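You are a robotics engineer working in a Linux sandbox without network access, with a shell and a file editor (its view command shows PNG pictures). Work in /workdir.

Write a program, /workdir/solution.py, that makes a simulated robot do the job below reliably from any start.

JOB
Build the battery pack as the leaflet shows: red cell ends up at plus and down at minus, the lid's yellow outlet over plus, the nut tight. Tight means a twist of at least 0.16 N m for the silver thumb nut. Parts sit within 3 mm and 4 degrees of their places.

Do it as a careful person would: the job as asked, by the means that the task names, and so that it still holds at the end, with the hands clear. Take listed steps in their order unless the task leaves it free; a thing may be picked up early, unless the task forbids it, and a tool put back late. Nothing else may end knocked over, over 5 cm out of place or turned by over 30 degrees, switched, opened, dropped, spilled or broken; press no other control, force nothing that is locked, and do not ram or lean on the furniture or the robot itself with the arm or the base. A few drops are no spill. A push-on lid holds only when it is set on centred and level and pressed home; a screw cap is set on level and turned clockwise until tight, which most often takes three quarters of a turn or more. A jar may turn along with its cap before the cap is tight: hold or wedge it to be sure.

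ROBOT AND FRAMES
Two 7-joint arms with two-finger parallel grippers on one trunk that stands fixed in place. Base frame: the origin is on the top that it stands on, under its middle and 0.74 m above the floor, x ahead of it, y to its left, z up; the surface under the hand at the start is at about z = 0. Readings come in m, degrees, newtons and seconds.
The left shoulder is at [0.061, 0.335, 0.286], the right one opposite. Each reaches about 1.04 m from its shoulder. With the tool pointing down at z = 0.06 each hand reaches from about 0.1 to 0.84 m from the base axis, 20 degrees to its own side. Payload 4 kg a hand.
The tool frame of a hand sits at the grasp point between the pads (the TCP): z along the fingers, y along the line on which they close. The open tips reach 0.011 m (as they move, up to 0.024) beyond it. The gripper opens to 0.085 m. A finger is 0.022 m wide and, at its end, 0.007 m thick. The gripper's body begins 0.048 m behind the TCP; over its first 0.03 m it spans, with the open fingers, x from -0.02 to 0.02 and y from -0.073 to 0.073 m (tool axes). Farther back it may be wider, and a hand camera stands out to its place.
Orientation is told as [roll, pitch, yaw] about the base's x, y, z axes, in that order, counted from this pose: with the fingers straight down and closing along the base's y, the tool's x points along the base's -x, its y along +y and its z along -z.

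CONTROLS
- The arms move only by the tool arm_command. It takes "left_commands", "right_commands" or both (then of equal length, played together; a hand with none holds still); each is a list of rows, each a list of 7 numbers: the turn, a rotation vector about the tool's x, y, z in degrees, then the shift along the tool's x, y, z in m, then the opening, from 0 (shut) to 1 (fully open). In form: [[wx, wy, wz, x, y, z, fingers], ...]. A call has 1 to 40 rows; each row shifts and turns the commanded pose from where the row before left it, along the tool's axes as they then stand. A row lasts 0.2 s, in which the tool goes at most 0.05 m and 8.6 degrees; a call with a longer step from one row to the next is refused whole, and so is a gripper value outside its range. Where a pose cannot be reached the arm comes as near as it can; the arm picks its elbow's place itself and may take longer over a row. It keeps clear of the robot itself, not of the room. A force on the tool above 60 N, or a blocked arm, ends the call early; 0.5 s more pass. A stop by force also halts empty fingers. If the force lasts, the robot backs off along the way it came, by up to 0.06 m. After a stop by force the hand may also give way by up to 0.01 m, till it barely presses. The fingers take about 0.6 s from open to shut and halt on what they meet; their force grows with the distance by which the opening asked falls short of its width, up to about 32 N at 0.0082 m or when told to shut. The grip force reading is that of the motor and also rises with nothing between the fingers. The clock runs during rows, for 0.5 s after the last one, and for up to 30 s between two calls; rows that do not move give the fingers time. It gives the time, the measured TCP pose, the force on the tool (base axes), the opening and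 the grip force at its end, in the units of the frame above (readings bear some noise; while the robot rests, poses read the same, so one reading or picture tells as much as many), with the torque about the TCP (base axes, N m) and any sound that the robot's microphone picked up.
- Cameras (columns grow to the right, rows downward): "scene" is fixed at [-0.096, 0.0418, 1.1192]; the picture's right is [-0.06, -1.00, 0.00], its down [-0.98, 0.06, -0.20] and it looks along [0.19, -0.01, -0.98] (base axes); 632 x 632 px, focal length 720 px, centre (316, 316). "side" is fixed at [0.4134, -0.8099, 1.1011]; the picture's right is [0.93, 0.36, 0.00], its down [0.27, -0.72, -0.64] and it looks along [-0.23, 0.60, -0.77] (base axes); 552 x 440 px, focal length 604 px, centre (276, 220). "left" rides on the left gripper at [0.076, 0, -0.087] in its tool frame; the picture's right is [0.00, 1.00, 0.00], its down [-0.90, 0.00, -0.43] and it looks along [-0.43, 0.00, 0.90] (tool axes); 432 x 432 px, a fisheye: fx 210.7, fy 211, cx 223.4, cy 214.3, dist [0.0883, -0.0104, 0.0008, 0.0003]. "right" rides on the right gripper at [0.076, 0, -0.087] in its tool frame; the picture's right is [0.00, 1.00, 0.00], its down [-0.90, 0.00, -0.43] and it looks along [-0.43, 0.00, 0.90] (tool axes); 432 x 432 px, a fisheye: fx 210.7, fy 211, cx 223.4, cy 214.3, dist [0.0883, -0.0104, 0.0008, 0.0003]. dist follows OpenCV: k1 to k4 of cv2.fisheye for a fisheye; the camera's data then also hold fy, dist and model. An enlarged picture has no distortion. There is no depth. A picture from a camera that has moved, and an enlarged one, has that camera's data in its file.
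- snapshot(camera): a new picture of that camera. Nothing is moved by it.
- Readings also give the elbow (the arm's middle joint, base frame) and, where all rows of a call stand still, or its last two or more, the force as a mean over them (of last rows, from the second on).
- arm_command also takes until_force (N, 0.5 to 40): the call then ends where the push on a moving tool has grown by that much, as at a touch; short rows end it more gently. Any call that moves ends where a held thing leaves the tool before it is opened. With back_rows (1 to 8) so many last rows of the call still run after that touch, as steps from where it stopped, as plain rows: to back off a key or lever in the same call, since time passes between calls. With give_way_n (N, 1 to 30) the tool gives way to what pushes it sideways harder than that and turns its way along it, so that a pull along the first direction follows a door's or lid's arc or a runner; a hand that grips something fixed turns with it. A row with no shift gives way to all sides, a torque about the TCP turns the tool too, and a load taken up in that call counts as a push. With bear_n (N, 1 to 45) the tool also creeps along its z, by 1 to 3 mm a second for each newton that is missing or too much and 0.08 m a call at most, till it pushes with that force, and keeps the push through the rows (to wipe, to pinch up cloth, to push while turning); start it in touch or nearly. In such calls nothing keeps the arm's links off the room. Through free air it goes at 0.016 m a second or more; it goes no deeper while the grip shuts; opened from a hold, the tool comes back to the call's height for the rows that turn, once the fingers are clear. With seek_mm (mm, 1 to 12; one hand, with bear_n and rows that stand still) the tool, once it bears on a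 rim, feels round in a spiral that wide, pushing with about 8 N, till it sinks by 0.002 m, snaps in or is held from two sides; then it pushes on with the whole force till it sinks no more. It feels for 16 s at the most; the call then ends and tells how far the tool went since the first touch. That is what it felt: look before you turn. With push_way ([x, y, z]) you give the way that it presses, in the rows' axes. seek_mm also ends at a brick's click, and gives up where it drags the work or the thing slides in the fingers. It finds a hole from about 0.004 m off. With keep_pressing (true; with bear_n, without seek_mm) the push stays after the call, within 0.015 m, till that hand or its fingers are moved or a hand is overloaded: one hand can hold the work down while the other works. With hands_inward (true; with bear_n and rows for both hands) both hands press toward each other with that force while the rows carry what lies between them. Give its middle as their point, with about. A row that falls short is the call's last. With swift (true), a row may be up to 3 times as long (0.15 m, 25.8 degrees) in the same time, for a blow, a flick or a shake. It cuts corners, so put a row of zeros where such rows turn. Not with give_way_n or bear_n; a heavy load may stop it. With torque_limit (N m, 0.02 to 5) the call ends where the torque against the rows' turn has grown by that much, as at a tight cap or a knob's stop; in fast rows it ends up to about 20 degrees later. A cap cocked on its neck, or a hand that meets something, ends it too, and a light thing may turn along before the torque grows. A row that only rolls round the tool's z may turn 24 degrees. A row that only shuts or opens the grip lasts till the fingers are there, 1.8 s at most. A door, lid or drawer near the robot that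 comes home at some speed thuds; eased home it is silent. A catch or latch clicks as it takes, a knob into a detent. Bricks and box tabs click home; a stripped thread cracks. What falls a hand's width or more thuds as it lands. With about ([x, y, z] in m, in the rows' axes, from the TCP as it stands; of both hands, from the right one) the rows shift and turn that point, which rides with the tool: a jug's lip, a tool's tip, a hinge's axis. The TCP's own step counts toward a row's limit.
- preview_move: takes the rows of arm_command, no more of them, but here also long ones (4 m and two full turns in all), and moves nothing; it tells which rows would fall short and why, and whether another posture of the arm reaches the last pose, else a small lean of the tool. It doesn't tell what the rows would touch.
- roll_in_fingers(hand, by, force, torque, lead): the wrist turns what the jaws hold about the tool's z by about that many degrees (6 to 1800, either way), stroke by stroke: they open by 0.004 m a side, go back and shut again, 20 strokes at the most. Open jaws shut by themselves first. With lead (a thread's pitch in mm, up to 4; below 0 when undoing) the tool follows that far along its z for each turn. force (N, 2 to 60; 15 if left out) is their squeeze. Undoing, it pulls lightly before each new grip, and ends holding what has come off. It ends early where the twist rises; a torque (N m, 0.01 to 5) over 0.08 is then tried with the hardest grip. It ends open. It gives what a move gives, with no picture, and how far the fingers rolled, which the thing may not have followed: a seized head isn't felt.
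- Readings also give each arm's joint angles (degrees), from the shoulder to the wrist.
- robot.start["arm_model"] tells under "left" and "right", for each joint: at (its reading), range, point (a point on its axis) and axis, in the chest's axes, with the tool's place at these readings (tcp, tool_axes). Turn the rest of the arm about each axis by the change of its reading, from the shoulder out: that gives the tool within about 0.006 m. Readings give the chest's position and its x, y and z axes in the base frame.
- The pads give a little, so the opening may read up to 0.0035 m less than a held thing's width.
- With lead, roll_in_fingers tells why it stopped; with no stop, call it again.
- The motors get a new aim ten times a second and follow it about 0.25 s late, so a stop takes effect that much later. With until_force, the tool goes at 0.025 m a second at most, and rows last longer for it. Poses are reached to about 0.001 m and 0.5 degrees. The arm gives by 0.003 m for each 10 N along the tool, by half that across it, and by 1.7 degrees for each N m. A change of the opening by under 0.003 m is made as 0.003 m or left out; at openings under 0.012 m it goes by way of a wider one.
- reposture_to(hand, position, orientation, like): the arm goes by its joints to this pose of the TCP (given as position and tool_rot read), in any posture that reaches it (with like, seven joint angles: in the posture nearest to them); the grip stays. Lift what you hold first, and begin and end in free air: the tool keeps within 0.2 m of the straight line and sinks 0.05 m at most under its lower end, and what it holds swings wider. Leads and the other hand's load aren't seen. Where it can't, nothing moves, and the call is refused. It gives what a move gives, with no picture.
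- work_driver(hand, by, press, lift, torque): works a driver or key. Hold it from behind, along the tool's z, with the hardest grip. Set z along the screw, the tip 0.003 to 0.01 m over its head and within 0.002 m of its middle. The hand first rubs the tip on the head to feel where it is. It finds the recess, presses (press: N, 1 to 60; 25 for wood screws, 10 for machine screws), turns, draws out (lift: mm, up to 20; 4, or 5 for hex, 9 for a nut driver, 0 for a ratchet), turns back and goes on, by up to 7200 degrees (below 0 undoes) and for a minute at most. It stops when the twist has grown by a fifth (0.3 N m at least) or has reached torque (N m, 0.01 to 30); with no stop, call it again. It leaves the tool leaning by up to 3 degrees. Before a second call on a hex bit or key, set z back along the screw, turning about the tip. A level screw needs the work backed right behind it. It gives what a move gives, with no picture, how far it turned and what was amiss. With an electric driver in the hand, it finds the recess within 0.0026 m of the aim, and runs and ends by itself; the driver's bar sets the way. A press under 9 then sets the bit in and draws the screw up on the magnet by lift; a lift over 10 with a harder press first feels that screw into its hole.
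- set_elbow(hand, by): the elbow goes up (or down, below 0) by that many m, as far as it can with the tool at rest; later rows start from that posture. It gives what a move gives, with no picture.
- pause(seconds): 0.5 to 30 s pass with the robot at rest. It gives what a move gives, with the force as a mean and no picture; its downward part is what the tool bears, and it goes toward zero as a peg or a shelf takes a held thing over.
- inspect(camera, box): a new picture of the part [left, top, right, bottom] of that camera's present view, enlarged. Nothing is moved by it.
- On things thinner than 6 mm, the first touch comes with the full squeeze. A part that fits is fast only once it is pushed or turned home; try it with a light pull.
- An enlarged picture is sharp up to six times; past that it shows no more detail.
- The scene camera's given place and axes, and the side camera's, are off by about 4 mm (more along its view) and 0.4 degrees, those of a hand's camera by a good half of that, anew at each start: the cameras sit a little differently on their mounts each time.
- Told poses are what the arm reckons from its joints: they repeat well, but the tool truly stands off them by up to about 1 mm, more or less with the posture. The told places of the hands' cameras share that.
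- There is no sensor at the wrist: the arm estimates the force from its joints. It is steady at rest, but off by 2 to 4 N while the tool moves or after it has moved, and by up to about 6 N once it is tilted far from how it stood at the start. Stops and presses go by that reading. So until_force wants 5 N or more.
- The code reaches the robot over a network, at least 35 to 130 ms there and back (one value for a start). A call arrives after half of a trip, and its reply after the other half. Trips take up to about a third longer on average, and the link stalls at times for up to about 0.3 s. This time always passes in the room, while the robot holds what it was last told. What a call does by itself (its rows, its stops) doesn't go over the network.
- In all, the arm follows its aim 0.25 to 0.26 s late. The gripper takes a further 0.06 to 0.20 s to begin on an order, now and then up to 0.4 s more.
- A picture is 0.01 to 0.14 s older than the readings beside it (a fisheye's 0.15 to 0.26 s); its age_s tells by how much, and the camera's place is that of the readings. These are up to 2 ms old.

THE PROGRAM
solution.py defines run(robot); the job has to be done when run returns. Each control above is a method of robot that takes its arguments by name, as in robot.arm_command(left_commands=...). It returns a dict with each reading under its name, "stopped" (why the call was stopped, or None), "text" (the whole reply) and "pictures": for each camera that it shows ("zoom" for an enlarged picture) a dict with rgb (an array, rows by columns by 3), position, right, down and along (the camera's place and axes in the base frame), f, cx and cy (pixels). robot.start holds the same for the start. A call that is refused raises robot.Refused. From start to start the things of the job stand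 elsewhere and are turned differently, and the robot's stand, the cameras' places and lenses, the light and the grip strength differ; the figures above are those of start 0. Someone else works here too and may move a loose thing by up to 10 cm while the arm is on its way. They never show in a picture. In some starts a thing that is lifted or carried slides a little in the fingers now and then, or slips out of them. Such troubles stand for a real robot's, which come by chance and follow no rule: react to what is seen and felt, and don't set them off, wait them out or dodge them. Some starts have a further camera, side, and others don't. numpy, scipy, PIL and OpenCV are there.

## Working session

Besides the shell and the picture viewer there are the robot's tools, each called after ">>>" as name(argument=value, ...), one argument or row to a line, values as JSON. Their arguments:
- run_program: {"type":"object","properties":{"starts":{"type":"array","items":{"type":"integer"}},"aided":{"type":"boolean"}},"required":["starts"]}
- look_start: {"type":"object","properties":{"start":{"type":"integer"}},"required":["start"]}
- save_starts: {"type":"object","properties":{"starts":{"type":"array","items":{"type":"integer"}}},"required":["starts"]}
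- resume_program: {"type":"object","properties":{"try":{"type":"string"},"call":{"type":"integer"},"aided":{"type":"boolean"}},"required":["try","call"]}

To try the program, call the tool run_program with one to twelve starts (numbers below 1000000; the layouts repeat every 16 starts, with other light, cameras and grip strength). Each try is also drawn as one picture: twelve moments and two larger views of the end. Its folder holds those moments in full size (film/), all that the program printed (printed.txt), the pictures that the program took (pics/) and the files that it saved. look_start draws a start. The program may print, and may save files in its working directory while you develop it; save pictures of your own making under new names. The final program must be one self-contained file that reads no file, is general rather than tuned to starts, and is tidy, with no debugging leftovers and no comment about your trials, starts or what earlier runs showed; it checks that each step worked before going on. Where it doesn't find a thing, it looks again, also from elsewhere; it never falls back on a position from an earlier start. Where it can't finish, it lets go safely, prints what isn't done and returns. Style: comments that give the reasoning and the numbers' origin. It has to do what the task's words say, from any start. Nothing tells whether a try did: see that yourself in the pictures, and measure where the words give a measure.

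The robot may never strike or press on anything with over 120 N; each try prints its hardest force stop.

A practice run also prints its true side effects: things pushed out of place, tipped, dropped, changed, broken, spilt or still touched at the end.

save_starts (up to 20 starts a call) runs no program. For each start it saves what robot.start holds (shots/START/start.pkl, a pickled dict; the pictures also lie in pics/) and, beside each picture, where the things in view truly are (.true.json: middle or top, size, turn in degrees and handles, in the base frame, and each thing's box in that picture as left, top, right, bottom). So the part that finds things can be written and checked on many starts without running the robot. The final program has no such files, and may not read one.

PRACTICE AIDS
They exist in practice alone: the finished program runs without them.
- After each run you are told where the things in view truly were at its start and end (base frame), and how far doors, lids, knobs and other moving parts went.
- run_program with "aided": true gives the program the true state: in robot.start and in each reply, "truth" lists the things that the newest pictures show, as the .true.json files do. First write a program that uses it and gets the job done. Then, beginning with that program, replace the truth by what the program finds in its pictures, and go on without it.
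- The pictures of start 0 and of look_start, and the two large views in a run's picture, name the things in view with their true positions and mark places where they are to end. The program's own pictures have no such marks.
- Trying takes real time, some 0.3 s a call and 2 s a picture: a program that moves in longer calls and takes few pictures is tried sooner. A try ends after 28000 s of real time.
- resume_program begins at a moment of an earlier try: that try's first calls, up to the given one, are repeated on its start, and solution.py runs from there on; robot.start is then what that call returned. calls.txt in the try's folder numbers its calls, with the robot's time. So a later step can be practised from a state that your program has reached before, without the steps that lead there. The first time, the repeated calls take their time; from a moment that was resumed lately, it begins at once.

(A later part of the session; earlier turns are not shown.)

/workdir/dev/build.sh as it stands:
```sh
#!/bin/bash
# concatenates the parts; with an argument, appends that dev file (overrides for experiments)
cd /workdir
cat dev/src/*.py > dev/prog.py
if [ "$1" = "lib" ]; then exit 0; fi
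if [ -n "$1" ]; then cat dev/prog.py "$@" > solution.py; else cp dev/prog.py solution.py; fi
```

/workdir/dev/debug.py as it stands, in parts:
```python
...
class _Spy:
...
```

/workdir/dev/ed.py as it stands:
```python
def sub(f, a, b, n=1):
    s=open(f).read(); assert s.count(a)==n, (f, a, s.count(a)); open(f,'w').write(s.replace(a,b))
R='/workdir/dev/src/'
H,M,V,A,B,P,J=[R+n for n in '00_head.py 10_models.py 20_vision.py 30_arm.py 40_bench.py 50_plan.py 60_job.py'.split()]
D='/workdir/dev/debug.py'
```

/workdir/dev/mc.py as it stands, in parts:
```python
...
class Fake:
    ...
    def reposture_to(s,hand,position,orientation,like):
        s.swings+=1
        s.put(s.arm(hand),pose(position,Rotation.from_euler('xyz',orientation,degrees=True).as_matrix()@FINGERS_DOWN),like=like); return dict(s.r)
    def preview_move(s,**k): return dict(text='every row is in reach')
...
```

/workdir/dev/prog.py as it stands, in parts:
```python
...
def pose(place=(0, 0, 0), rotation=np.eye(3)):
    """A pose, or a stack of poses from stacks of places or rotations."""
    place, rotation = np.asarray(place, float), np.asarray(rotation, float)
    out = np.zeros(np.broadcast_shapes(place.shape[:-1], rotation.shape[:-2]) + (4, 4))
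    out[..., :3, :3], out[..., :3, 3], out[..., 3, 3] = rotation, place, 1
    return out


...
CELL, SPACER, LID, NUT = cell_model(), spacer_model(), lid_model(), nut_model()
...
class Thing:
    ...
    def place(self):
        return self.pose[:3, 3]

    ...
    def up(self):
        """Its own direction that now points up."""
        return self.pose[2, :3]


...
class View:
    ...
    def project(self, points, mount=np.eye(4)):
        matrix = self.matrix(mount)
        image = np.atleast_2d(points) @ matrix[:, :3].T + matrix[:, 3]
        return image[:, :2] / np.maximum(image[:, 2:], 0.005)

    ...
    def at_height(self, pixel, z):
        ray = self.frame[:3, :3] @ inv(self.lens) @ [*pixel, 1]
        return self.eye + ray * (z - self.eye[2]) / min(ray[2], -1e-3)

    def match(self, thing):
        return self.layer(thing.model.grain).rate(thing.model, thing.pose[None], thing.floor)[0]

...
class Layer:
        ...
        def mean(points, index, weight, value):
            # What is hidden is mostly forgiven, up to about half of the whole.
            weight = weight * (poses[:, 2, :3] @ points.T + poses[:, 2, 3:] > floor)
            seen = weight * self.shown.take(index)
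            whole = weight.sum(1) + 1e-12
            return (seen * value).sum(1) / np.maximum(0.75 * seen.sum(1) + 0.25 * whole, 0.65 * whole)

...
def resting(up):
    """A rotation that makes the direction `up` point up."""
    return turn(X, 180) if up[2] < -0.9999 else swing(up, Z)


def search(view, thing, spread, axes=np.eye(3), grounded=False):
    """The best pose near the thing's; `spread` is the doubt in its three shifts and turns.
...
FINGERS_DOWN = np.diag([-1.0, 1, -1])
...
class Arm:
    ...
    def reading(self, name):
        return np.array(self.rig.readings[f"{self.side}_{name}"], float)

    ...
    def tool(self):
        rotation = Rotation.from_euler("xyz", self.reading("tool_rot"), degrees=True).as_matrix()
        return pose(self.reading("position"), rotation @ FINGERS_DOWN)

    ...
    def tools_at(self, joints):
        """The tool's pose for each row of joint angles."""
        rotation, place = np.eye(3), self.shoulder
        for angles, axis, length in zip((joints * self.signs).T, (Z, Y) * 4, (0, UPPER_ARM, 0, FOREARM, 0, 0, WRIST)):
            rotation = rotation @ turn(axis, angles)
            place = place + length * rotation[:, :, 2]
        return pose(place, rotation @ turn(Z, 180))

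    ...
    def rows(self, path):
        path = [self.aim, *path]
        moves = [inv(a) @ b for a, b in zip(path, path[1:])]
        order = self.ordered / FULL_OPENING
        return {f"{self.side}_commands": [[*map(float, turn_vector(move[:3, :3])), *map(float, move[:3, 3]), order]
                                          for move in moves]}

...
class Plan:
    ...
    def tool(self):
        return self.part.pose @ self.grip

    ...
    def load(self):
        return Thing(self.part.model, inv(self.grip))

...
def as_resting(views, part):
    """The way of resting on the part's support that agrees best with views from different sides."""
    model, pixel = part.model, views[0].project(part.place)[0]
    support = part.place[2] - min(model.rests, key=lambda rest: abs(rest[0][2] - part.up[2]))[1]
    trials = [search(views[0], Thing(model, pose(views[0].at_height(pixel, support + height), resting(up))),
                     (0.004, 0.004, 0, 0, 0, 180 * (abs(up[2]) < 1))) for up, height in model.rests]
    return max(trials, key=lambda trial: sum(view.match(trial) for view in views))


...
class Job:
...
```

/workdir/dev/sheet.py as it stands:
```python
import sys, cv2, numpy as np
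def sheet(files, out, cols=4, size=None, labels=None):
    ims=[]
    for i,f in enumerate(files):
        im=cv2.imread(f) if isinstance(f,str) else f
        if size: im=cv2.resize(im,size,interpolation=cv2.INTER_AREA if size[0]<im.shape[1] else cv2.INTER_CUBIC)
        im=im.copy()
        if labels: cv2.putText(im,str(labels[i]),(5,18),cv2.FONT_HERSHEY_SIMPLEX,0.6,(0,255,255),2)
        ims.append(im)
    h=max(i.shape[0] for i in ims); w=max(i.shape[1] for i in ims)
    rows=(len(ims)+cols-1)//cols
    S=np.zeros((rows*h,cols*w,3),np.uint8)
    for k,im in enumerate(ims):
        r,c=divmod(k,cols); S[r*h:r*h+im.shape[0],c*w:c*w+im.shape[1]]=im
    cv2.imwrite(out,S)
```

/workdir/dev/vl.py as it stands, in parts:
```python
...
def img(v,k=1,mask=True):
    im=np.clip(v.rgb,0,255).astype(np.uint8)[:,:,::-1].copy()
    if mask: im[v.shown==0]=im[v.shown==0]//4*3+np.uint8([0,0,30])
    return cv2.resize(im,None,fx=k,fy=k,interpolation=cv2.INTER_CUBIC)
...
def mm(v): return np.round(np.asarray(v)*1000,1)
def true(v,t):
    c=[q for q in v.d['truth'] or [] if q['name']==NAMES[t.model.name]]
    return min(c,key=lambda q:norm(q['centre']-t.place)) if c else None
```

```bash
cd /workdir; grep -E "as_resting|refined|SETBACK|PLAN|ADAPT|set_in|held|no way|REFUSED" runs/030_start30/log.txt | cut -c1-220
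```

```text
[548.4 c309 r217]  as_resting nut m0.91 [ 257.3 -598.9   10.5] up[0. 0. 1.] b0.0 -> nut m0.86 [ 255.5 -598.8    5.5] up[ 0.  0. -1.] b0.0 [0.86, 0.74] v [1, 2] | true [0.256, -0.599, 0.008] tilt 180 yaw 27.0
[548.4 c309 r217]  refined v1 nut m0.91 [ 256.2 -599.3    5.5] up[ 0.  0. -1.] b-0.5 | true [0.256, -0.599, 0.008] tilt 180 yaw 27.0
[548.4 c311 r218] PLAN right nut left=2 pick yaw 135 lean 45 tw 3 z 26.2 -> [ 278.9 -759.5   12.3] yaw 90 lean 45 tw -6
[593.2 c329 r243]  held v4 nut m0.46 d[ 0.  0. -0.] turn[-0.   0.1  0. ] [ 298.1 -713.3  125.3] | true [0.298, -0.711, 0.125] tilt 90 yaw 0.0
[603.2 c332 r251]  set_in True off [ 0.   0.2 -0.3]
[640.4 c350 r266]  as_resting nut m0.85 [ 277.5 -759.8   12.3] up[1. 0. 0.] b94.7 -> nut m0.85 [ 277.4 -759.8   12.3] up[1. 0. 0.] b94.6 [0.85, 0.47] v [7, 8] | true [0.279, -0.757, 0.012] tilt 90 yaw 0.0
[640.4 c350 r266]  refined v7 nut m0.85 [ 278.3 -759.3   12.3] up[0.93 0.37 0.  ] b0.4 | true [0.279, -0.757, 0.012] tilt 90 yaw 0.0
[640.4 c352 r267] PLAN right nut left=1 pick yaw 90 lean 35 tw -16 z 27.3 -> [ 278.9 -759.5   10.5] yaw 90 lean 55 tw -15
[679.3 c371 r287]  held v10 nut m0.70 d[0.3 0.3 0. ] turn[0. 0. 0.] [ 259.4 -806.2  118.9] | true [0.259, -0.806, 0.116] tilt 0 yaw 14.0
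[679.3 c371 r293] ADAPTED right nut left=1 pick yaw 90 lean 35 tw -16 z 27.3 -> [ 198.9 -779.5   10.5] yaw 150 lean 55 tw 6
[701.1 c376 r306]  set_in True off [-0.2  0.2  0.7]
[728.5 c389 r316]  as_resting nut m0.94 [ 198.5 -778.5   10.5] up[0. 0. 1.] b0.0 -> nut m0.94 [ 198.5 -778.5   10.5] up[0. 0. 1.] b0.0 [0.94, 0.87] v [11, 12] | true [0.199, -0.779, 0.008] tilt 0 yaw 74.0
[728.5 c389 r316]  refined v11 nut m0.94 [ 198.3 -778.6   10.6] up[0. 0. 1.] b-131.8 | true [0.199, -0.779, 0.008] tilt 0 yaw 74.0
[728.5 c391 r318] PLAN right nut left=0 pick yaw 63 lean 0 tw -44 z 28.2 -> [ 198.9 -579.5  102.5] yaw -180 lean 0 tw 61
[762.8 c407 r333] SETBACK DROPPED nut
[812.1 c430 r355]  as_resting nut m0.82 [ 204.7 -849.4   12.3] up[1. 0. 0.] b119.5 -> nut m0.83 [ 204.7 -849.4   12.3] up[1. 0. 0.] b119.4 [0.83, 0.55] v [18, 19] | true [0.204, -0.847, 0.013] tilt 90 yaw 25.0
[812.1 c430 r355]  refined v18 nut m0.82 [ 204.7 -849.1   12.3] up[0.94 0.33 0.  ] b25.4 | true [0.204, -0.847, 0.013] tilt 90 yaw 25.0
[812.1 c432 r355] PLAN right nut left=1 pick yaw 115 lean 25 tw 7 z 27.7 -> [ 218.9 -799.5   10.5] yaw 150 lean 65 tw 9
[851.8 c451 r375]  held v21 nut m0.77 d[-0.1 -0.  -0. ] turn[0.  0.  0.1] [ 265.  -780.1  118.5] | true [0.264, -0.78, 0.116] tilt 0 yaw 47.0
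[851.8 c451 r379] ADAPTED right nut left=1 pick yaw 115 lean 25 tw 7 z 27.7 -> [ 238.9 -859.5   10.5] yaw 150 lean 65 tw -1
[864.6 c454 r385]  set_in True off [ 0.2  0.1 -0.3]
[891.7 c467 r396]  as_resting nut m0.95 [ 238.3 -859.    10.5] up[0. 0. 1.] b0.0 -> nut m0.95 [ 238.3 -859.    10.5] up[0. 0. 1.] b0.0 [0.95, 0.85] v [22, 23] | true [0.239, -0.86, 0.008] tilt 0 yaw 47.0
[891.7 c467 r396]  refined v22 nut m0.95 [ 238.1 -859.3   10.5] up[0. 0. 1.] b-65.3 | true [0.239, -0.86, 0.008] tilt 0 yaw 47.0
[891.7 c469 r397] PLAN right nut left=0 pick yaw 85 lean 0 tw -24 z 28.2 -> [ 198.9 -579.5  102.5] yaw -180 lean 0 tw 61
[922.4 c483 r409] SETBACK DROPPED nut
[959.5 c501 r426]  as_resting nut m0.84 [ 275.9 -927.1   10.5] up[0. 0. 1.] b0.0 -> nut m0.71 [ 278.  -927.2    5.5] up[ 0.  0. -1.] b0.0 [0.71, 0.64] v [27, 28] | true [0.278, -0.928, 0.008] tilt 180 yaw -11.0
[959.5 c501 r426]  refined v27 nut m0.84 [ 277.9 -927.1    5.5] up[ 0. -0. -1.] b-176.8 | true [0.278, -0.928, 0.008] tilt 180 yaw -11.0
[959.5 c503 r427] PLAN right nut left=2 pick yaw 78 lean 65 tw 5 z 21.8 -> [ 238.9 -779.5   12.3] yaw 120 lean 25 tw 5
[1001.1 c523 r445]  held v30 None
[1004.2 c526 r447]  held v31 None
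[1007.6 c529 r450]  held v32 None
[1011.2 c532 r452]  held v33 None
[1011.2 c532 r454] ADAPTED right nut left=1 pick yaw 78 lean 65 tw 5 z 21.8 -> [ 218.9 -799.5   12.3] yaw 150 lean 25 tw 26
[1021.3 c535 r458]  set_in True off [-0.2 -0.1  0.4]
[1054.3 c550 r472]  as_resting nut m0.82 [ 219.2 -797.2   12.3] up[1. 0. 0.] b-29.3 -> nut m0.81 [ 219.2 -796.8   12.3] up[1. 0. 0.] b-34.5 [0.81, 0.56] v [36, 37] | true [0.222, -0.798, 0.013] tilt 90 yaw 60.0
[1054.3 c550 r472]  refined v36 nut m0.82 [ 219.5 -796.9   12.3] up[ 0.93 -0.36  0.  ] b59.2 | true [0.222, -0.798, 0.013] tilt 90 yaw 60.0
[1054.3 c552 r473] PLAN right nut left=1 pick yaw -31 lean 25 tw -56 z 27.7 -> [ 298.9 -739.5   10.5] yaw 90 lean 65 tw -23
[1074.0 c564 r480]   REFUSED reposture_to it found no way there; nothing moved {'hand': 'right', 'position': [0.30216927738457205, -0.8189740609213214, 0.16603507536807421], 'orientation': [-39.14055038859373, 8.45026760
[1074.0 c564 r480]   no way right [ 209.8 -790.6  139.4] -> [ 318.  -770.3  130.2] [-31.  46.  -0. 134. -59. -65.  -1.]
[1074.0 c565 r480]   REFUSED reposture_to it found no way there; nothing moved {'hand': 'right', 'position': [0.34307307351965755, -0.7957579855175811, 0.1692469245373528], 'orientation': [-40.2822237961998, 7.2831338459
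[1074.0 c565 r480]   no way right [ 209.8 -790.6  139.4] -> [ 345.1 -705.   130.2] [-17.  46.  -0. 135. -72. -65.  -1.]
[1074.0 c566 r480]   REFUSED reposture_to it found no way there; nothing moved {'hand': 'right', 'position': [0.32817750277021673, -0.8142190965881817, 0.16948938652533557], 'orientation': [-40.17900547535198, 7.98439449
[1074.0 c566 r480]   no way right [ 209.8 -790.6  139.4] -> [ 345.1 -743.2  130.2] [-24.  46.  -0. 132. -66. -64.   1.]
[1080.4 c568 r485]   REFUSED reposture_to it found no way there; nothing moved {'hand': 'right', 'position': [0.27973708554434207, -0.7703061187688153, 0.2601839465550865], 'orientation': [-1.2722218725854067e-14, 65.000
[1080.4 c568 r485]   no way right [ 276.9 -808.7  161.2] -> [ 279.7 -770.3  130.2] [-35.  47.  -0. 140. -52. -69.  -6.]
[1080.4 c568 r487] ADAPTED right nut left=1 pick yaw -31 lean 25 tw -56 z 27.7 -> [ 298.9 -799.5   10.5] yaw 90 lean 65 tw -15
[1095.0 c573 r495]  set_in True off [0.1 0.1 0.7]
[1124.2 c585 r507]  as_resting nut m0.94 [ 298.4 -798.5   10.5] up[0. 0. 1.] b0.0 -> nut m0.94 [ 298.4 -798.5   10.5] up[0. 0. 1.] b0.0 [0.94, 0.9] v [39, 40] | true [0.298, -0.799, 0.008] tilt 0 yaw -164.0
[1124.2 c585 r507]  refined v39 nut m0.94 [ 298.3 -798.9   10.6] up[0. 0. 1.] b-150.6 | true [0.298, -0.799, 0.008] tilt 0 yaw -164.0
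[1124.2 c587 r507] PLAN right nut left=0 pick yaw 104 lean 0 tw -13 z 28.2 -> [ 198.9 -579.5  102.5] yaw -180 lean 0 tw 61
[1154.5 c602 r520] SETBACK DROPPED nut
[1189.7 c619 r534]  as_resting nut m0.89 [ 270.8 -759.7   10.5] up[0. 0. 1.] b0.0 -> nut m0.75 [ 270.5 -757.8    5.5] up[ 0.  0. -1.] b0.0 [0.75, 0.67] v [44, 45] | true [0.271, -0.759, 0.008] tilt 180 yaw 107.0
[1189.7 c619 r534]  refined v44 nut m0.89 [ 270.6 -758.     5.5] up[ 0. -0. -1.] b-93.8 | true [0.271, -0.759, 0.008] tilt 180 yaw 107.0
[1189.7 c621 r535] PLAN right nut left=2 pick yaw -19 lean 25 tw -52 z 27.7 -> [ 258.9 -799.5   12.3] yaw 150 lean 65 tw 12
[1232.2 c639 r553]  held v47 nut m0.49 d[-0.3  0.1  0. ] turn[ 0.1  0.  -0. ] [ 212.4 -780.4  123. ] | true [0.21, -0.779, 0.123] tilt 90 yaw -120.0
[1232.2 c639 r554] ADAPTED right nut left=1 pick yaw -19 lean 25 tw -52 z 27.7 -> [ 258.9 -819.5   12.3] yaw 150 lean 65 tw 8
[1241.9 c642 r559]  set_in True off [ 0.7  0.2 -0.1]
[1284.0 c661 r575]  as_resting nut m0.83 [ 255.1 -825.6   12.3] up[1. 0. 0.] b153.9 -> nut m0.83 [ 255.2 -825.6   12.3] up[1. 0. 0.] b153.8 [0.83, 0.46] v [50, 51] | true [0.253, -0.823, 0.012] tilt 90 yaw -120.0
[1284.0 c661 r575]  refined v50 nut m0.83 [ 255.9 -824.2   12.3] up[0.92 0.4  0.  ] b61.6 | true [0.253, -0.823, 0.012] tilt 90 yaw -120.0
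[1284.0 c663 r576] PLAN right nut left=1 pick yaw 152 lean 35 tw 27 z 27.3 -> [ 218.9 -779.5   10.5] yaw 150 lean 55 tw 7
[1324.4 c682 r594]  held v53 nut m0.76 d[0.6 0.  0. ] turn[ 0.  -0.1  0. ] [ 200.2 -733.7  119.1] | true [0.2, -0.734, 0.116] tilt 1 yaw -135.0
[1324.4 c682 r596] ADAPTED right nut left=1 pick yaw 152 lean 35 tw 27 z 27.3 -> [ 218.9 -859.5   10.5] yaw 90 lean 55 tw -6
[1342.0 c687 r606]  set_in True off [ 0.2 -0.1  0.7]
[1368.0 c699 r616]  as_resting nut m0.93 [ 218.9 -859.8   10.5] up[0. 0. 1.] b0.0 -> nut m0.93 [ 218.9 -859.8   10.5] up[0. 0. 1.] b0.0 [0.93, 0.79] v [54, 55] | true [0.219, -0.86, 0.008] tilt 0 yaw 165.0
[1368.0 c699 r616]  refined v54 nut m0.93 [ 218.6 -859.6   10.6] up[0. 0. 1.] b-135.9 | true [0.219, -0.86, 0.008] tilt 0 yaw 165.0
[1368.0 c701 r616] PLAN right nut left=0 pick yaw 104 lean 0 tw -3 z 28.2 -> [ 198.9 -579.5  102.5] yaw -180 lean 0 tw 61
[1398.4 c716 r629] SETBACK DROPPED nut
[1431.6 c732 r644]  as_resting nut m0.88 [ 347.7 -632.2   10.5] up[0. 0. 1.] b0.0 -> nut m0.75 [ 348.5 -630.3    5.5] up[ 0.  0. -1.] b0.0 [0.75, 0.62] v [59, 60] | true [0.349, -0.631, 0.008] tilt 180 yaw 32.0
[1431.6 c732 r644]  refined v59 nut m0.88 [ 348.6 -630.8    5.5] up[ 0. -0. -1.] b-121.0 | true [0.349, -0.631, 0.008] tilt 180 yaw 32.0
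[1431.6 c734 r645] PLAN right nut left=2 pick yaw 89 lean 25 tw -24 z 27.7 -> [ 178.9 -839.5   12.3] yaw 60 lean 65 tw -3
[1469.3 c752 r662]  held v62 None
[1472.3 c755 r664]  held v63 None
[1475.4 c758 r666]  held v64 None
[1479.1 c761 r669]  held v65 None
[1479.1 c761 r670] ADAPTED right nut left=1 pick yaw 89 lean 25 tw -24 z 27.7 -> [ 298.9 -739.5   12.3] yaw 90 lean 65 tw -24
[1489.8 c764 r676]  set_in True off [-0.2 -0.1 -1.1]
[1533.7 c783 r692]  as_resting nut m0.85 [ 291.7 -739.9   12.3] up[1. 0. 0.] b94.1 -> nut m0.85 [ 291.1 -740.    12.3] up[1. 0. 0.] b94.1 [0.85, 0.57] v [68, 69] | true [0.292, -0.737, 0.012] tilt 90 yaw 0.0
[1533.7 c783 r692]  refined v68 nut m0.85 [ 292.  -739.3   12.3] up[0.92 0.4  0.  ] b0.8 | true [0.292, -0.737, 0.012] tilt 90 yaw 0.0
[1533.7 c785 r693] PLAN right nut left=1 pick yaw 91 lean 35 tw -17 z 27.3 -> [ 218.9 -859.5   10.5] yaw 120 lean 55 tw 5
[1572.3 c804 r712]  held v71 nut m0.68 d[0.6 0.3 0. ] turn[ 0. -0.  0.] [ 264.9 -840.9  118.7] | true [0.265, -0.841, 0.116] tilt 0 yaw 16.0
[1572.3 c804 r714] ADAPTED right nut left=1 pick yaw 91 lean 35 tw -17 z 27.3 -> [ 238.9 -879.5   10.5] yaw 150 lean 55 tw -13
[1586.5 c808 r722]  set_in True off [-0.4 -0.2  0.6]
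[1617.5 c821 r732]  as_resting nut m0.75 [ 238.2 -879.    10.5] up[0. 0. 1.] b0.0 -> nut m0.75 [ 238.2 -879.    10.5] up[0. 0. 1.] b0.0 [0.75, 0.86] v [72, 73] | true [0.239, -0.879, 0.008] tilt 0 yaw 46.0
[1617.5 c821 r733]  refined v72 nut m0.75 [ 238.7 -878.9   10.6] up[0. 0. 1.] b19.5 | true [0.239, -0.879, 0.008] tilt 0 yaw 46.0
[1617.5 c823 r733] PLAN right nut left=0 pick yaw 139 lean 0 tw 31 z 28.3 -> [ 198.9 -579.5  102.5] yaw -180 lean 0 tw 61
[1654.1 c839 r750] SETBACK DROPPED nut
[1692.1 c856 r766]  as_resting nut m0.91 [ 202.5 -776.1   10.5] up[0. 0. 1.] b0.0 -> nut m0.92 [ 202.5 -776.2   10.5] up[0. 0. 1.] b0.0 [0.92, 0.93] v [77, 78] | true [0.203, -0.776, 0.008] tilt 0 yaw 14.0
[1692.1 c856 r766]  refined v77 nut m0.91 [ 202.8 -776.    10.5] up[0. 0. 1.] b13.1 | true [0.203, -0.776, 0.008] tilt 0 yaw 14.0
[1692.1 c858 r766] PLAN right nut left=0 pick yaw 118 lean 0 tw 10 z 28.2 -> [ 198.9 -579.5  102.5] yaw -180 lean 0 tw 61
[1715.2 c868 r775]   no way right [ 202.1 -776.1  136.1] -> [ 318.9 -519.5  143. ] [ -76.   77.   -0.  180.   47. -115.    2.]
[1723.8 c872 r779] SETBACK DROPPED nut
[1760.5 c890 r795]  as_resting nut m0.90 [ 338.3 -827.7   10.5] up[0. 0. 1.] b0.0 -> nut m0.75 [ 337.7 -825.9    5.5] up[ 0.  0. -1.] b0.0 [0.75, 0.69] v [82, 83] | true [0.338, -0.827, 0.008] tilt 180 yaw -89.0
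[1760.5 c890 r795]  refined v82 nut m0.90 [ 338.  -826.2    5.5] up[ 0.  0. -1.] b-79.6 | true [0.338, -0.827, 0.008] tilt 180 yaw -89.0
[1760.5 c892 r796] PLAN right nut left=2 pick yaw 130 lean 55 tw 4 z 24.3 -> [ 298.9 -819.5   12.3] yaw 60 lean 35 tw -36
[1803.1 c912 r816]  held v85 None
[1806.9 c915 r819]  held v86 None
[1810.3 c918 r822]  held v87 None
[1813.8 c921 r825]  held v88 None
[1813.8 c921 r826] ADAPTED right nut left=1 pick yaw 130 lean 55 tw 4 z 24.3 -> [ 178.9 -799.5   12.3] yaw -0 lean 35 tw -40
[1826.8 c925 r833]  set_in True off [ 0.5  0.1 -0.1]
[1872.1 c944 r852]  as_resting nut m0.86 [ 179.4 -799.1   12.3] up[1. 0. 0.] b175.9 -> nut m0.87 [ 179.4 -799.1   12.3] up[1. 0. 0.] b176.2 [0.87, 0.49] v [92, 93] | true [0.176, -0.8, 0.012] tilt 90 yaw 90.0
[1872.1 c944 r853]  refined v92 nut m0.86 [ 179.  -799.9   12.3] up[ 0.93 -0.37  0.  ] b-89.7 | true [0.176, -0.8, 0.012] tilt 90 yaw 90.0
[1872.1 c946 r853] PLAN right nut left=1 pick yaw 0 lean 45 tw -147 z 26.2 -> [ 298.9 -779.5   10.5] yaw -120 lean 45 tw 25
[1917.0 c960 r874]  held v95 None
[1919.9 c963 r877]  held v96 nut m0.38 d[-2.1  0.3  2.3] turn[-0. -1.  0.] [ 251.  -763.6  118.2] | true [0.252, -0.761, 0.116] tilt 0 yaw -75.0
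[1919.9 c963 r878] ADAPTED right nut left=1 pick yaw 0 lean 45 tw -147 z 26.2 -> [ 178.9 -859.5   10.5] yaw -180 lean 45 tw 40
[1932.4 c967 r885]  set_in True off [ 0.1 -0.2  0.1]
[1956.0 c977 r894]  as_resting nut m0.81 [ 182.  -859.2   10.5] up[0. 0. 1.] b0.0 -> nut m0.81 [ 182.  -859.2   10.5] up[0. 0. 1.] b0.0 [0.81, 0.89] v [97, 98] | true [0.182, -0.86, 0.008] tilt 0 yaw -135.0
[1956.0 c977 r894]  refined v97 nut m0.81 [ 182.1 -859.5   10.5] up[0. 0. 1.] b3.8 | true [0.182, -0.86, 0.008] tilt 0 yaw -135.0
[1956.0 c979 r894] PLAN right nut left=0 pick yaw -146 lean 0 tw 111 z 28.2 -> [ 198.9 -579.5  102.5] yaw -180 lean 0 tw 61
[1984.1 c989 r904]   no way right [ 182.3 -859.3  136.4] -> [ 298.9 -759.5  140.4] [-44.  26.  -0. 128. -81. -27. 166.]
[1992.5 c994 r909] SETBACK DROPPED nut
[2025.2 c1011 r922]  as_resting nut m0.89 [ 185.9 -811.    10.5] up[0. 0. 1.] b0.0 -> nut m0.90 [ 185.9 -811.    10.5] up[0. 0. 1.] b0.0 [0.9, 0.47] v [102, 103] | true [0.186, -0.81, 0.008] tilt 180 yaw 152.0
[2025.2 c1011 r922]  refined v102 nut m0.89 [ 186.3 -811.9   10.5] up[0. 0. 1.] b-83.9 | true [0.186, -0.81, 0.008] tilt 180 yaw 152.0
[2025.2 c1013 r923] PLAN right nut left=0 pick yaw 81 lean 0 tw -24 z 28.1 -> [ 198.9 -579.5  102.5] yaw -180 lean 0 tw 61
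[2063.6 c1031 r942] SETBACK DROPPED nut
[2104.1 c1051 r958]  as_resting nut m0.92 [ 233.4 -844.8   10.5] up[0. 0. 1.] b0.0 -> nut m0.92 [ 233.4 -844.8   10.5] up[0. 0. 1.] b0.0 [0.92, 0.9] v [107, 108] | true [0.233, -0.845, 0.008] tilt 0 yaw 171.0
[2104.1 c1051 r958]  refined v107 nut m0.92 [ 233.2 -845.    10.6] up[0. 0. 1.] b-176.2 | true [0.233, -0.845, 0.008] tilt 0 yaw 171.0
[2104.1 c1053 r959] PLAN right nut left=0 pick yaw 124 lean 0 tw 15 z 28.2 -> [ 198.9 -579.5  102.5] yaw -180 lean 0 tw 61
[2136.5 c1070 r977] SETBACK DROPPED nut
[2187.0 c1095 r998]  as_resting nut m0.87 [ 186.7 -857.5   12.3] up[1. 0. 0.] b99.9 -> nut m0.88 [ 186.6 -857.7   12.3] up[1. 0. 0.] b99.5 [0.88, 0.57] v [114, 115] | true [0.186, -0.855, 0.013] tilt 90 yaw -172.0
[2187.0 c1095 r998]  refined v114 nut m0.87 [ 187.  -857.3   12.3] up[0.94 0.33 0.  ] b9.2 | true [0.186, -0.855, 0.013] tilt 90 yaw -172.0
[2187.0 c1097 r999] PLAN right nut left=1 pick yaw 99 lean 25 tw -3 z 27.7 -> [ 318.9 -839.5   10.5] yaw 150 lean 65 tw 4
[2227.2 c1116 r1020]  held v117 nut m0.73 d[ 0.4  0.1 -0.1] turn[0. 0. 0.] [ 300.  -793.4  118.5] | true [0.3, -0.793, 0.116] tilt 1 yaw -180.0
[2227.2 c1116 r1021] ADAPTED right nut left=1 pick yaw 99 lean 25 tw -3 z 27.7 -> [ 238.9 -839.5   10.5] yaw -150 lean 65 tw 141
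[2251.8 c1124 r1035]  set_in True off [ 0.1 -0.2  0.5]
[2284.2 c1135 r1046]  as_resting nut m0.91 [ 238.4 -839.1   10.5] up[0. 0. 1.] b0.0 -> nut m0.91 [ 238.4 -839.1   10.5] up[0. 0. 1.] b0.0 [0.91, 0.89] v [118, 119] | true [0.238, -0.84, 0.008] tilt 0 yaw -120.0
[2284.2 c1135 r1046]  refined v118 nut m0.91 [ 238.3 -839.7   10.6] up[0. 0. 1.] b179.4 | true [0.238, -0.84, 0.008] tilt 0 yaw -120.0
[2284.2 c1137 r1047] PLAN right nut left=0 pick yaw -16 lean 0 tw -125 z 28.2 -> [ 198.9 -579.5  102.5] yaw -180 lean 0 tw 61
[2320.7 c1151 r1062]  held v121 nut m0.81 d[-0.2  0.1 -0.1] turn[-0.1 -0.3  0. ] [ 180.  -533.8  118.5] | true [0.18, -0.534, 0.116] tilt 1 yaw 75.0
[2325.4 c1154 r1066]  set_in True off [ 0.   0.2 -0.7]
```

```bash
cd /workdir; grep -n -B3 -A1 "REFUSED" runs/030_start30/log.txt | cut -c1-520; cat > /tmp/v3.py <<'EOF'
import sys; sys.path.insert(0,'/workdir/dev')
from vl import *
import prog
ims=[]
for a,b in ((102,103),(82,83),(27,28),(107,108)):
    va,vb=load('030',a),load('030',b)
    t=true(va,Thing(NUT,pose(va.focus))); 
    part=Thing(NUT,pose([*t['centre'][:2],.0105])); part=search(va,part,(.004,.004,0,0,0,0))
    pixel=va.project(part.place)[0]
    trials=[search(va, Thing(NUT, pose(va.at_height(pixel, height), resting(up))),(0.004, 0.004, 0, 0, 0, 180 * (abs(up[2]) < 1))) for up, height in NUT.rests]
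    print(a,t['tilt'],[(mm(q.place[:2]).tolist(),round(float(va.match(q)),2),round(float(vb.match(q)),2)) for q in trials])
    col=[]
    for v in (va,vb):
        c=v.project(part.place)[0].astype(int); im=img(v,k=2,mask=False)
        im=cv2.copyMakeBorder(im,200,200,200,200,cv2.BORDER_CONSTANT)
        col.append(im[2*c[1]+50:2*c[1]+350,2*c[0]+50:2*c[0]+350])
    ims.append(np.vstack(col))
cv2.imwrite('/workdir/view/a.png',np.hstack(ims))
EOF
python3 /tmp/v3.py
```

```text
71-[1054.3 c550 r472]  refined v36 nut m0.82 [ 219.5 -796.9   12.3] up[ 0.93 -0.36  0.  ] b59.2 | true [0.222, -0.798, 0.013] tilt 90 yaw 60.0
72-[1054.3 c552 r473] PLAN right nut left=1 pick yaw -31 lean 25 tw -56 z 27.7 -> [ 298.9 -739.5   10.5] yaw 90 lean 65 tw -23
73-[1074.0 c563 r479]  picked w 0.0239 N 38.7 q [-82.1  27.2   3.7 112.7 -43.9  32.7 -89.7]
74:[1074.0 c564 r480]   REFUSED reposture_to it found no way there; nothing moved {'hand': 'right', 'position': [0.30216927738457205, -0.8189740609213214, 0.16603507536807421], 'orientation': [-39.14055038859373, 8.450267608224275, 26.68791401098154], 'like': [-56.52920797921771, 24.82824250673374, 1.85, 122.02574736495373, -58.64594402728528, -10.748365801606965, -30.940080645253346]}
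75-[1074.0 c564 r480]   no way right [ 209.8 -790.6  139.4] -> [ 318.  -770.3  130.2] [-31.  46.  -0. 134. -59. -65.  -1.]
76:[1074.0 c565 r480]   REFUSED reposture_to it found no way there; nothing moved {'hand': 'right', 'position': [0.34307307351965755, -0.7957579855175811, 0.1692469245373528], 'orientation': [-40.2822237961998, 7.283133845905363, 26.965050788106176], 'like': [-49.72836117835526, 24.745683087289855, 1.85, 122.2035618777854, -65.04096641678585, -13.703872050550089, -30.42096466396778]}
77-[1074.0 c565 r480]   no way right [ 209.8 -790.6  139.4] -> [ 345.1 -705.   130.2] [-17.  46.  -0. 135. -72. -65.  -1.]
78:[1074.0 c566 r480]   REFUSED reposture_to it found no way there; nothing moved {'hand': 'right', 'position': [0.32817750277021673, -0.8142190965881817, 0.16948938652533557], 'orientation': [-40.17900547535198, 7.984394497023456, 27.07634387970967], 'like': [-53.10099602055412, 25.291527424606294, 1.85, 121.02756466743156, -62.302236681498044, -12.130738545819625, -29.890560126064067]}
79-[1074.0 c566 r480]   no way right [ 209.8 -790.6  139.4] -> [ 345.1 -743.2  130.2] [-24.  46.  -0. 132. -66. -64.   1.]
80:[1080.4 c568 r485]   REFUSED reposture_to it found no way there; nothing moved {'hand': 'right', 'position': [0.27973708554434207, -0.7703061187688153, 0.2601839465550865], 'orientation': [-1.2722218725854067e-14, 65.00000000008382, 89.99999999999997], 'like': [-35.1806945192001, 19.906844567873602, -0.0, 136.83813049017132, -67.1011425647023, -53.526497070238776, 23.660042743072136]}
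81-[1080.4 c568 r485]   no way right [ 276.9 -808.7  161.2] -> [ 279.7 -770.3  130.2] [-35.  47.  -0. 140. -52. -69.  -6.]
102 180 [([185.8, -811.0], 0.9, 0.47), ([185.7, -808.9], 0.71, 0.64), ([186.0, -810.4], 0.54, 0.15), ([186.1, -807.3], 0.79, 0.37)]
82 180 [([338.3, -827.7], 0.9, 0.51), ([337.7, -826.0], 0.75, 0.68), ([337.8, -827.2], 0.54, 0.28), ([337.2, -824.3], 0.81, 0.39)]
27 180 [([275.7, -927.1], 0.83, 0.26), ([278.0, -927.2], 0.72, 0.65), ([276.8, -926.9], 0.49, 0.38), ([279.7, -927.6], 0.72, 0.4)]
107 0 [([233.4, -844.8], 0.92, 0.9), ([234.6, -844.6], 0.57, 0.41), ([234.7, -844.6], 0.54, 0.29), ([236.8, -845.2], 0.92, 0.26)]
```

View /workdir/view/a.png

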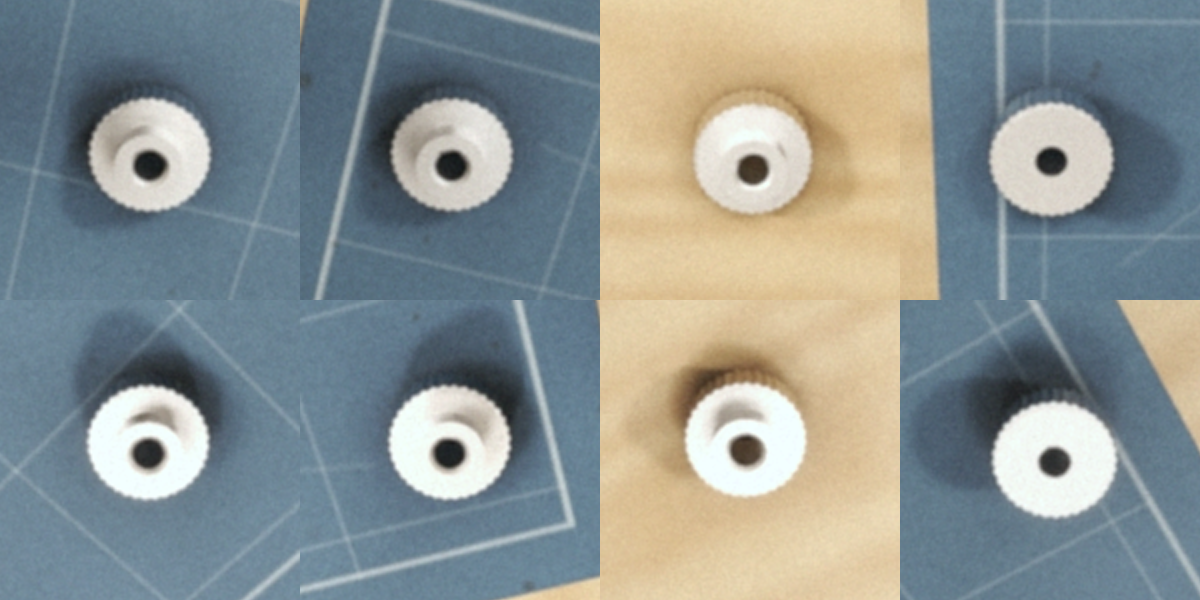

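```bash
cd /workdir; cat > dev/n4.py <<'EOF'
from vl import *
import subprocess
L=subprocess.run("grep -H as_resting /workdir/runs/03*/log.txt",shell=True,capture_output=True,text=True).stdout.strip().split('\n')
for l in L:
    run=l.split('/')[3]; a,b=map(int,re.search(r' v \[(\d+), (\d+)\]',l).groups())
    va,vb=load(run,a),load(run,b)
    t=true(va,Thing(NUT,pose(va.focus))); 
    part=Thing(NUT,pose([*t['centre'][:2],.0105])); part=search(va,part,(.004,.004,0,0,0,0))
    pixel=va.project(part.place)[0]
    trials=[search(va, Thing(NUT, pose(va.at_height(pixel, height), resting(up))),(0.004, 0.004, 0, 0, 0, 180 * (abs(up[2]) < 1))) for up, height in NUT.rests]
    S=np.array([(va.match(q),vb.match(q)) for q in trials]); k={0:0,180:1,90:2}.get(t['tilt'],3)
    mg=lambda s: round(float(s[k]-np.delete(s,k).max()),2)
    print(a,t['tilt'],np.round(S,2).tolist(),'sum',mg(S.mean(1)),'min',mg(S.min(1)),'w12',mg(S@[1/3,2/3]),'geo',mg(np.sqrt(S.prod(1))))
EOF
cd dev; python3 n4.py
```

```text
1 180 [[0.91, 0.43], [0.85, 0.75], [0.63, 0.33], [0.76, 0.4]] sum 0.13 min 0.32 w12 0.19 geo 0.17
7 90 [[0.27, 0.25], [0.25, 0.18], [0.82, 0.72], [0.37, 0.19]] sum 0.49 min 0.47 w12 0.5 geo 0.5
11 0 [[0.94, 0.87], [0.61, 0.41], [0.58, 0.45], [0.89, 0.26]] sum 0.33 min 0.42 w12 0.41 geo 0.4
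18 90 [[0.25, 0.25], [0.23, 0.17], [0.82, 0.55], [0.36, 0.24]] sum 0.38 min 0.3 w12 0.36 geo 0.38
22 0 [[0.95, 0.85], [0.66, 0.36], [0.57, 0.27], [0.85, 0.34]] sum 0.31 min 0.5 w12 0.37 geo 0.36
27 180 [[0.83, 0.26], [0.72, 0.65], [0.49, 0.38], [0.72, 0.4]] sum 0.12 min 0.25 w12 0.17 geo 0.15
36 90 [[0.27, 0.21], [0.26, 0.15], [0.81, 0.52], [0.38, 0.06]] sum 0.42 min 0.3 w12 0.38 geo 0.4
39 0 [[0.94, 0.9], [0.6, 0.34], [0.52, 0.35], [0.91, 0.27]] sum 0.33 min 0.54 w12 0.43 geo 0.43
44 180 [[0.89, 0.51], [0.75, 0.67], [0.55, 0.32], [0.83, 0.38]] sum 0.01 min 0.16 w12 0.06 geo 0.04
50 90 [[0.28, 0.3], [0.27, 0.23], [0.82, 0.59], [0.37, 0.33]] sum 0.35 min 0.26 w12 0.32 geo 0.34
54 0 [[0.93, 0.79], [0.6, 0.32], [0.59, 0.3], [0.84, 0.26]] sum 0.31 min 0.47 w12 0.38 geo 0.39
59 180 [[0.88, 0.43], [0.75, 0.63], [0.53, 0.19], [0.81, 0.38]] sum 0.04 min 0.2 w12 0.09 geo 0.08
68 90 [[0.25, 0.26], [0.25, 0.14], [0.83, 0.69], [0.38, 0.19]] sum 0.48 min 0.44 w12 0.48 geo 0.49
72 0 [[0.75, 0.85], [0.46, 0.18], [0.54, 0.43], [0.72, 0.28]] sum 0.3 min 0.32 w12 0.35 geo 0.32
77 0 [[0.91, 0.93], [0.56, 0.47], [0.56, 0.5], [0.85, 0.29]] sum 0.35 min 0.42 w12 0.41 geo 0.4
82 180 [[0.9, 0.51], [0.75, 0.68], [0.54, 0.28], [0.81, 0.39]] sum 0.01 min 0.16 w12 0.06 geo 0.03
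92 90 [[0.32, 0.22], [0.28, 0.17], [0.86, 0.55], [0.4, 0.1]] sum 0.43 min 0.32 w12 0.39 geo 0.42
97 0 [[0.81, 0.89], [0.47, 0.33], [0.42, 0.25], [0.73, 0.24]] sum 0.36 min 0.47 w12 0.46 geo 0.43
102 180 [[0.9, 0.47], [0.71, 0.64], [0.54, 0.15], [0.79, 0.37]] sum -0.01 min 0.16 w12 0.04 geo 0.02
107 0 [[0.92, 0.9], [0.57, 0.41], [0.54, 0.29], [0.92, 0.26]] sum 0.32 min 0.49 w12 0.43 geo 0.42
114 90 [[0.31, 0.24], [0.29, 0.1], [0.88, 0.59], [0.37, 0.25]] sum 0.43 min 0.34 w12 0.4 geo 0.42
118 0 [[0.91, 0.86], [0.62, 0.35], [0.6, 0.15], [0.87, 0.28]] sum 0.31 min 0.52 w12 0.4 geo 0.39
```

```bash
cd /workdir; grep -c REFUSED runs/02[89]*/log.txt runs/03*/log.txt; grep -E "posture|no way" runs/02[89]*/log.txt runs/03*/log.txt | grep -v REFUSED | cut -c1-200; sed -n 560,570p runs/030_start30/calls.txt | cut -c1-300; python3 - <<'EOF'
import pickle
s=pickle.load(open('/workdir/runs/026_start30/start0.pkl','rb'))
print(s['arm_model']['right']['range'])
EOF
```

```text
runs/028_start102/log.txt:0
runs/028_start35/log.txt:0
runs/029_start42/log.txt:0
runs/030_start30/log.txt:4
runs/028_start102/log.txt:[  0.0 c1 r  1]   no way right [ 208.9 -781.6  267.8] -> [289.  -99.7 355.7] [45.  2. -0. 95. -0. 83. -0.]
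runs/028_start35/log.txt:[  0.0 c2 r  1]   no way right [  64.4 -801.8  267.1] -> [288.  -97.6 355.8] [45.  2. -0. 95. -0. 83. -0.]
runs/030_start30/log.txt:[1074.0 c564 r480]   no way right [ 209.8 -790.6  139.4] -> [ 318.  -770.3  130.2] [-31.  46.  -0. 134. -59. -65.  -1.]
runs/030_start30/log.txt:[1074.0 c565 r480]   no way right [ 209.8 -790.6  139.4] -> [ 345.1 -705.   130.2] [-17.  46.  -0. 135. -72. -65.  -1.]
runs/030_start30/log.txt:[1074.0 c566 r480]   no way right [ 209.8 -790.6  139.4] -> [ 345.1 -743.2  130.2] [-24.  46.  -0. 132. -66. -64.   1.]
runs/030_start30/log.txt:[1080.4 c568 r485]   no way right [ 276.9 -808.7  161.2] -> [ 279.7 -770.3  130.2] [-35.  47.  -0. 140. -52. -69.  -6.]
runs/030_start30/log.txt:[1617.5 c823 r733]   preview: right hand would fall short: row 1 (row 1: joint 6, 7 at its end (1 is at the shoulder); short by 0.06 m and 34.0 degrees; another posture of the
runs/030_start30/log.txt:[1692.1 c858 r766]   preview: right hand would fall short: row 1 (row 1: joint 6, 7 at its end (1 is at the shoulder); short by 0.035 m and 31.0 degrees; another posture of th
runs/030_start30/log.txt:[1715.2 c868 r775]   no way right [ 202.1 -776.1  136.1] -> [ 318.9 -519.5  143. ] [ -76.   77.   -0.  180.   47. -115.    2.]
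runs/030_start30/log.txt:[1760.5 c892 r796]   preview: right hand would fall short: row 1 (row 1: joint 7 at its end (1 is at the shoulder); short by 0.054 m and 86.0 degrees; another posture of the a
runs/030_start30/log.txt:[1872.1 c945 r853]   preview: right hand would fall short: row 1 (row 1: joint 6, 7 at its end (1 is at the shoulder); short by 0.016 m and 22.0 degrees; another posture of th
runs/030_start30/log.txt:[1956.0 c978 r894]   preview: right hand would fall short: row 1 (row 1: joint 7 at its end (1 is at the shoulder); short by 0.017 m and 23.0 degrees; another posture of the a
runs/030_start30/log.txt:[1956.0 c979 r894]   preview: right hand would fall short: row 1 (row 1: joint 6, 7 at its end (1 is at the shoulder); short by 0.056 m and 31.0 degrees; another posture of th
runs/030_start30/log.txt:[1984.1 c989 r904]   no way right [ 182.3 -859.3  136.4] -> [ 298.9 -759.5  140.4] [-44.  26.  -0. 128. -81. -27. 166.]
560 1068.5 s inspect
561 1070.3 s arm_command
562 1071.9 s arm_command
563 1074.0 s arm_command
564 1080.4 s reposture_to
565 1084.8 s reposture_to
566 1087.0 s reposture_to
567 1088.1 s reposture_to
568 1089.5 s arm_command
569 1095.0 s arm_command
570 1096.4 s arm_command
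[[-175.0, 175.0], [-126.0, 126.0], [-175.0, 175.0], [2.0, 145.0], [-175.0, 175.0], [-117.0, 117.0], [-175.0, 175.0]]
```

```bash
cd /workdir; cat > /tmp/e1.py <<'EOF'
import sys; sys.path.insert(0,'/workdir/dev')
from ed import *
sub(J,"    return max(trials, key=lambda trial: sum(view.match(trial) for view in views))","    return max(trials, key=lambda trial: min(view.match(trial) for view in views))")
EOF
python3 /tmp/e1.py; cat > dev/x_rp3.py <<'EOF'
def run(robot):
    spy=_Spy(robot); spy.__dict__['start']=_pickle.load(open('/workdir/runs/026_start30/start0.pkl','rb'))
    job=Job(spy); job.rig.readings=robot.start; arm=job.rig.arms[0]; arm.aim=arm.tool; arm.ordered=0
    q0=arm.reading('joint angles'); t0=arm.tool; print(q0, t0[:3,3])
    def go(tool, like):
        a=Rotation.from_matrix(tool[:3,:3]@FINGERS_DOWN).as_euler('xyz',degrees=True)
        try:
            k={} if like is None else dict(like=list(map(float,like)))
            r=robot.reposture_to(hand='right',position=tool[:3,3].tolist(),orientation=a.tolist(),**k); job.rig.readings=r
            return 'ok %s'%np.round(r['right_joint angles'])
        except robot.Refused as e: return 'REFUSED %s'%e
    def T(p,o): return pose(p,Rotation.from_euler('xyz',o,degrees=True).as_matrix()@FINGERS_DOWN)
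    a=T([0.30216927738457205, -0.8189740609213214, 0.16603507536807421],[-39.14055038859373, 8.450267608224275, 26.68791401098154]); la=np.array([-56.5,24.8,1.85,122,-58.6,-10.7,-30.9])
    def trial(name,tool,like):
        r=go(tool,like); print(name,r)
        if r.startswith('ok'): print('   back',go(t0,q0))
    trial('same',a,la)
    trial('nolike',a,None)
    print(robot.preview_move(**arm.rows([a]))['text'][:300])
    qe=np.array([-31,46,0,134,-59,-65,-1.])
    for f in (.2,.3,.4,.5,.6,.7,.8,1):
        q=q0+(qe-q0)*f; trial('f%.1f %s'%(f,np.round(q)),arm.tools_at(q[None])[0],q)
EOF
dev/build.sh dev/debug.py dev/x_rp3.py
```

```text
(no output)
```

>>> resume_program(
  try="030_start30",
  call=563,
  aided=true,
)

```text
start 30: the program ran to its end; ended at 1117 s after 17 calls; force stops 0; side effects: range nut is still touched; picture: runs/031_start30/film.png
truly, at the start (base frame, m): green cell middle [0.298, -0.371, 0.035], turned -147.0 degrees; green cell middle [0.242, -0.295, 0.041], turned 88.0 degrees; green cell middle [0.311, -0.5, 0.035], turned -155.0 degrees; green cell middle [0.237, -0.433, 0.041], turned 88.0 degrees; blue cell spacer middle [0.069, -0.738, 0.006], turned -113.0 degrees; black contact lid middle [0.325, -0.704, 0.011], turned -73.0 degrees; silver thumb nut middle [0.275, -0.569, 0.008], turned -132.0 degrees; leaflet middle [0.488, 0.04, 0.133], turned -90.0 degrees; leaflet middle [0.509, -0.596, 0.133], turned -92.0 degrees; wooden cell rack middle [0.24, -0.364, 0.015], turned -92.0 degrees; white pack shell middle [0.199, -0.58, 0.049], turned -90.0 degrees
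truly, at the end (base frame, m): green cell middle [0.199, -0.538, 0.043], turned 93.0 degrees; green cell middle [0.2, -0.622, 0.043], turned -14.0 degrees; green cell middle [0.2, -0.597, 0.043], turned 146.0 degrees; green cell middle [0.199, -0.562, 0.043], turned 31.0 degrees; blue cell spacer middle [0.2, -0.58, 0.062], turned -90.0 degrees; black contact lid middle [0.199, -0.58, 0.083], turned -90.0 degrees; silver thumb nut middle [0.223, -0.799, 0.124], turned 59.0 degrees; white pack shell middle [0.199, -0.58, 0.049], turned -90.0 degrees; leaflet middle [0.509, -0.596, 0.133], turned -92.0 degrees; spring clamp middle [0.481, 0.589, 0.013], turned 125.0 degrees; ball bearing middle [0.274, 0.36, 0.024], turned -90.0 degrees; gold shaft nut middle [0.274, 0.31, 0.028], turned 90.0 degrees; bearing peg board middle [0.274, 0.31, 0.013], turned -90.0 degrees; wooden cell rack middle [0.24, -0.364, 0.015], turned -92.0 degrees
[-82.1  27.2   3.7 112.7 -43.9  32.7 -89.7] [ 0.2101 -0.7908  0.1392]
same REFUSED it found no way there; nothing moved
nolike ok [-44.  26.  19. 122. -16.  -6. -76.]
   back ok [-82.  27.   5. 113. -45.  33. -89.]
every row is in reach
f0.2 [-72.  31.   3. 117. -47.  13. -72.] ok [-72.  32.   3. 116. -48.  13. -71.]
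   back ok [-82.  27.   4. 113. -44.  33. -90.]
f0.3 [-67.  33.   3. 119. -48.   3. -63.] ok [-67.  33.   3. 118. -49.   4. -63.]
   back ok [-82.  27.   5. 112. -44.  34. -90.]
f0.4 [-62.  35.   2. 121. -50.  -6. -54.] ok [-61.  35.   4. 120. -46.  -5. -58.]
   back ok [-82.  27.   4. 112. -43.  33. -91.]
f0.5 [-57.  37.   2. 123. -51. -16. -45.] ok [-56.  37.   3. 122. -50. -15. -47.]
   back ok [-82.  27.   4. 113. -44.  33. -89.]
f0.6 [-51.  38.   1. 125. -53. -26. -36.] ok [-50.  39.   4. 125. -51. -24. -38.]
   back ok [-82.  27.   4. 113. -44.  33. -90.]
f0.7 [-46.  40.   1. 128. -54. -36. -28.] REFUSED it found no way there; nothing moved
f0.8 [-41.  42.   1. 130. -56. -45. -19.] REFUSED it found no way there; nothing moved
f1.0 [-31.  46.   0. 134. -59. -65.  -1.] REFUSED it found no way there; nothing moved
```

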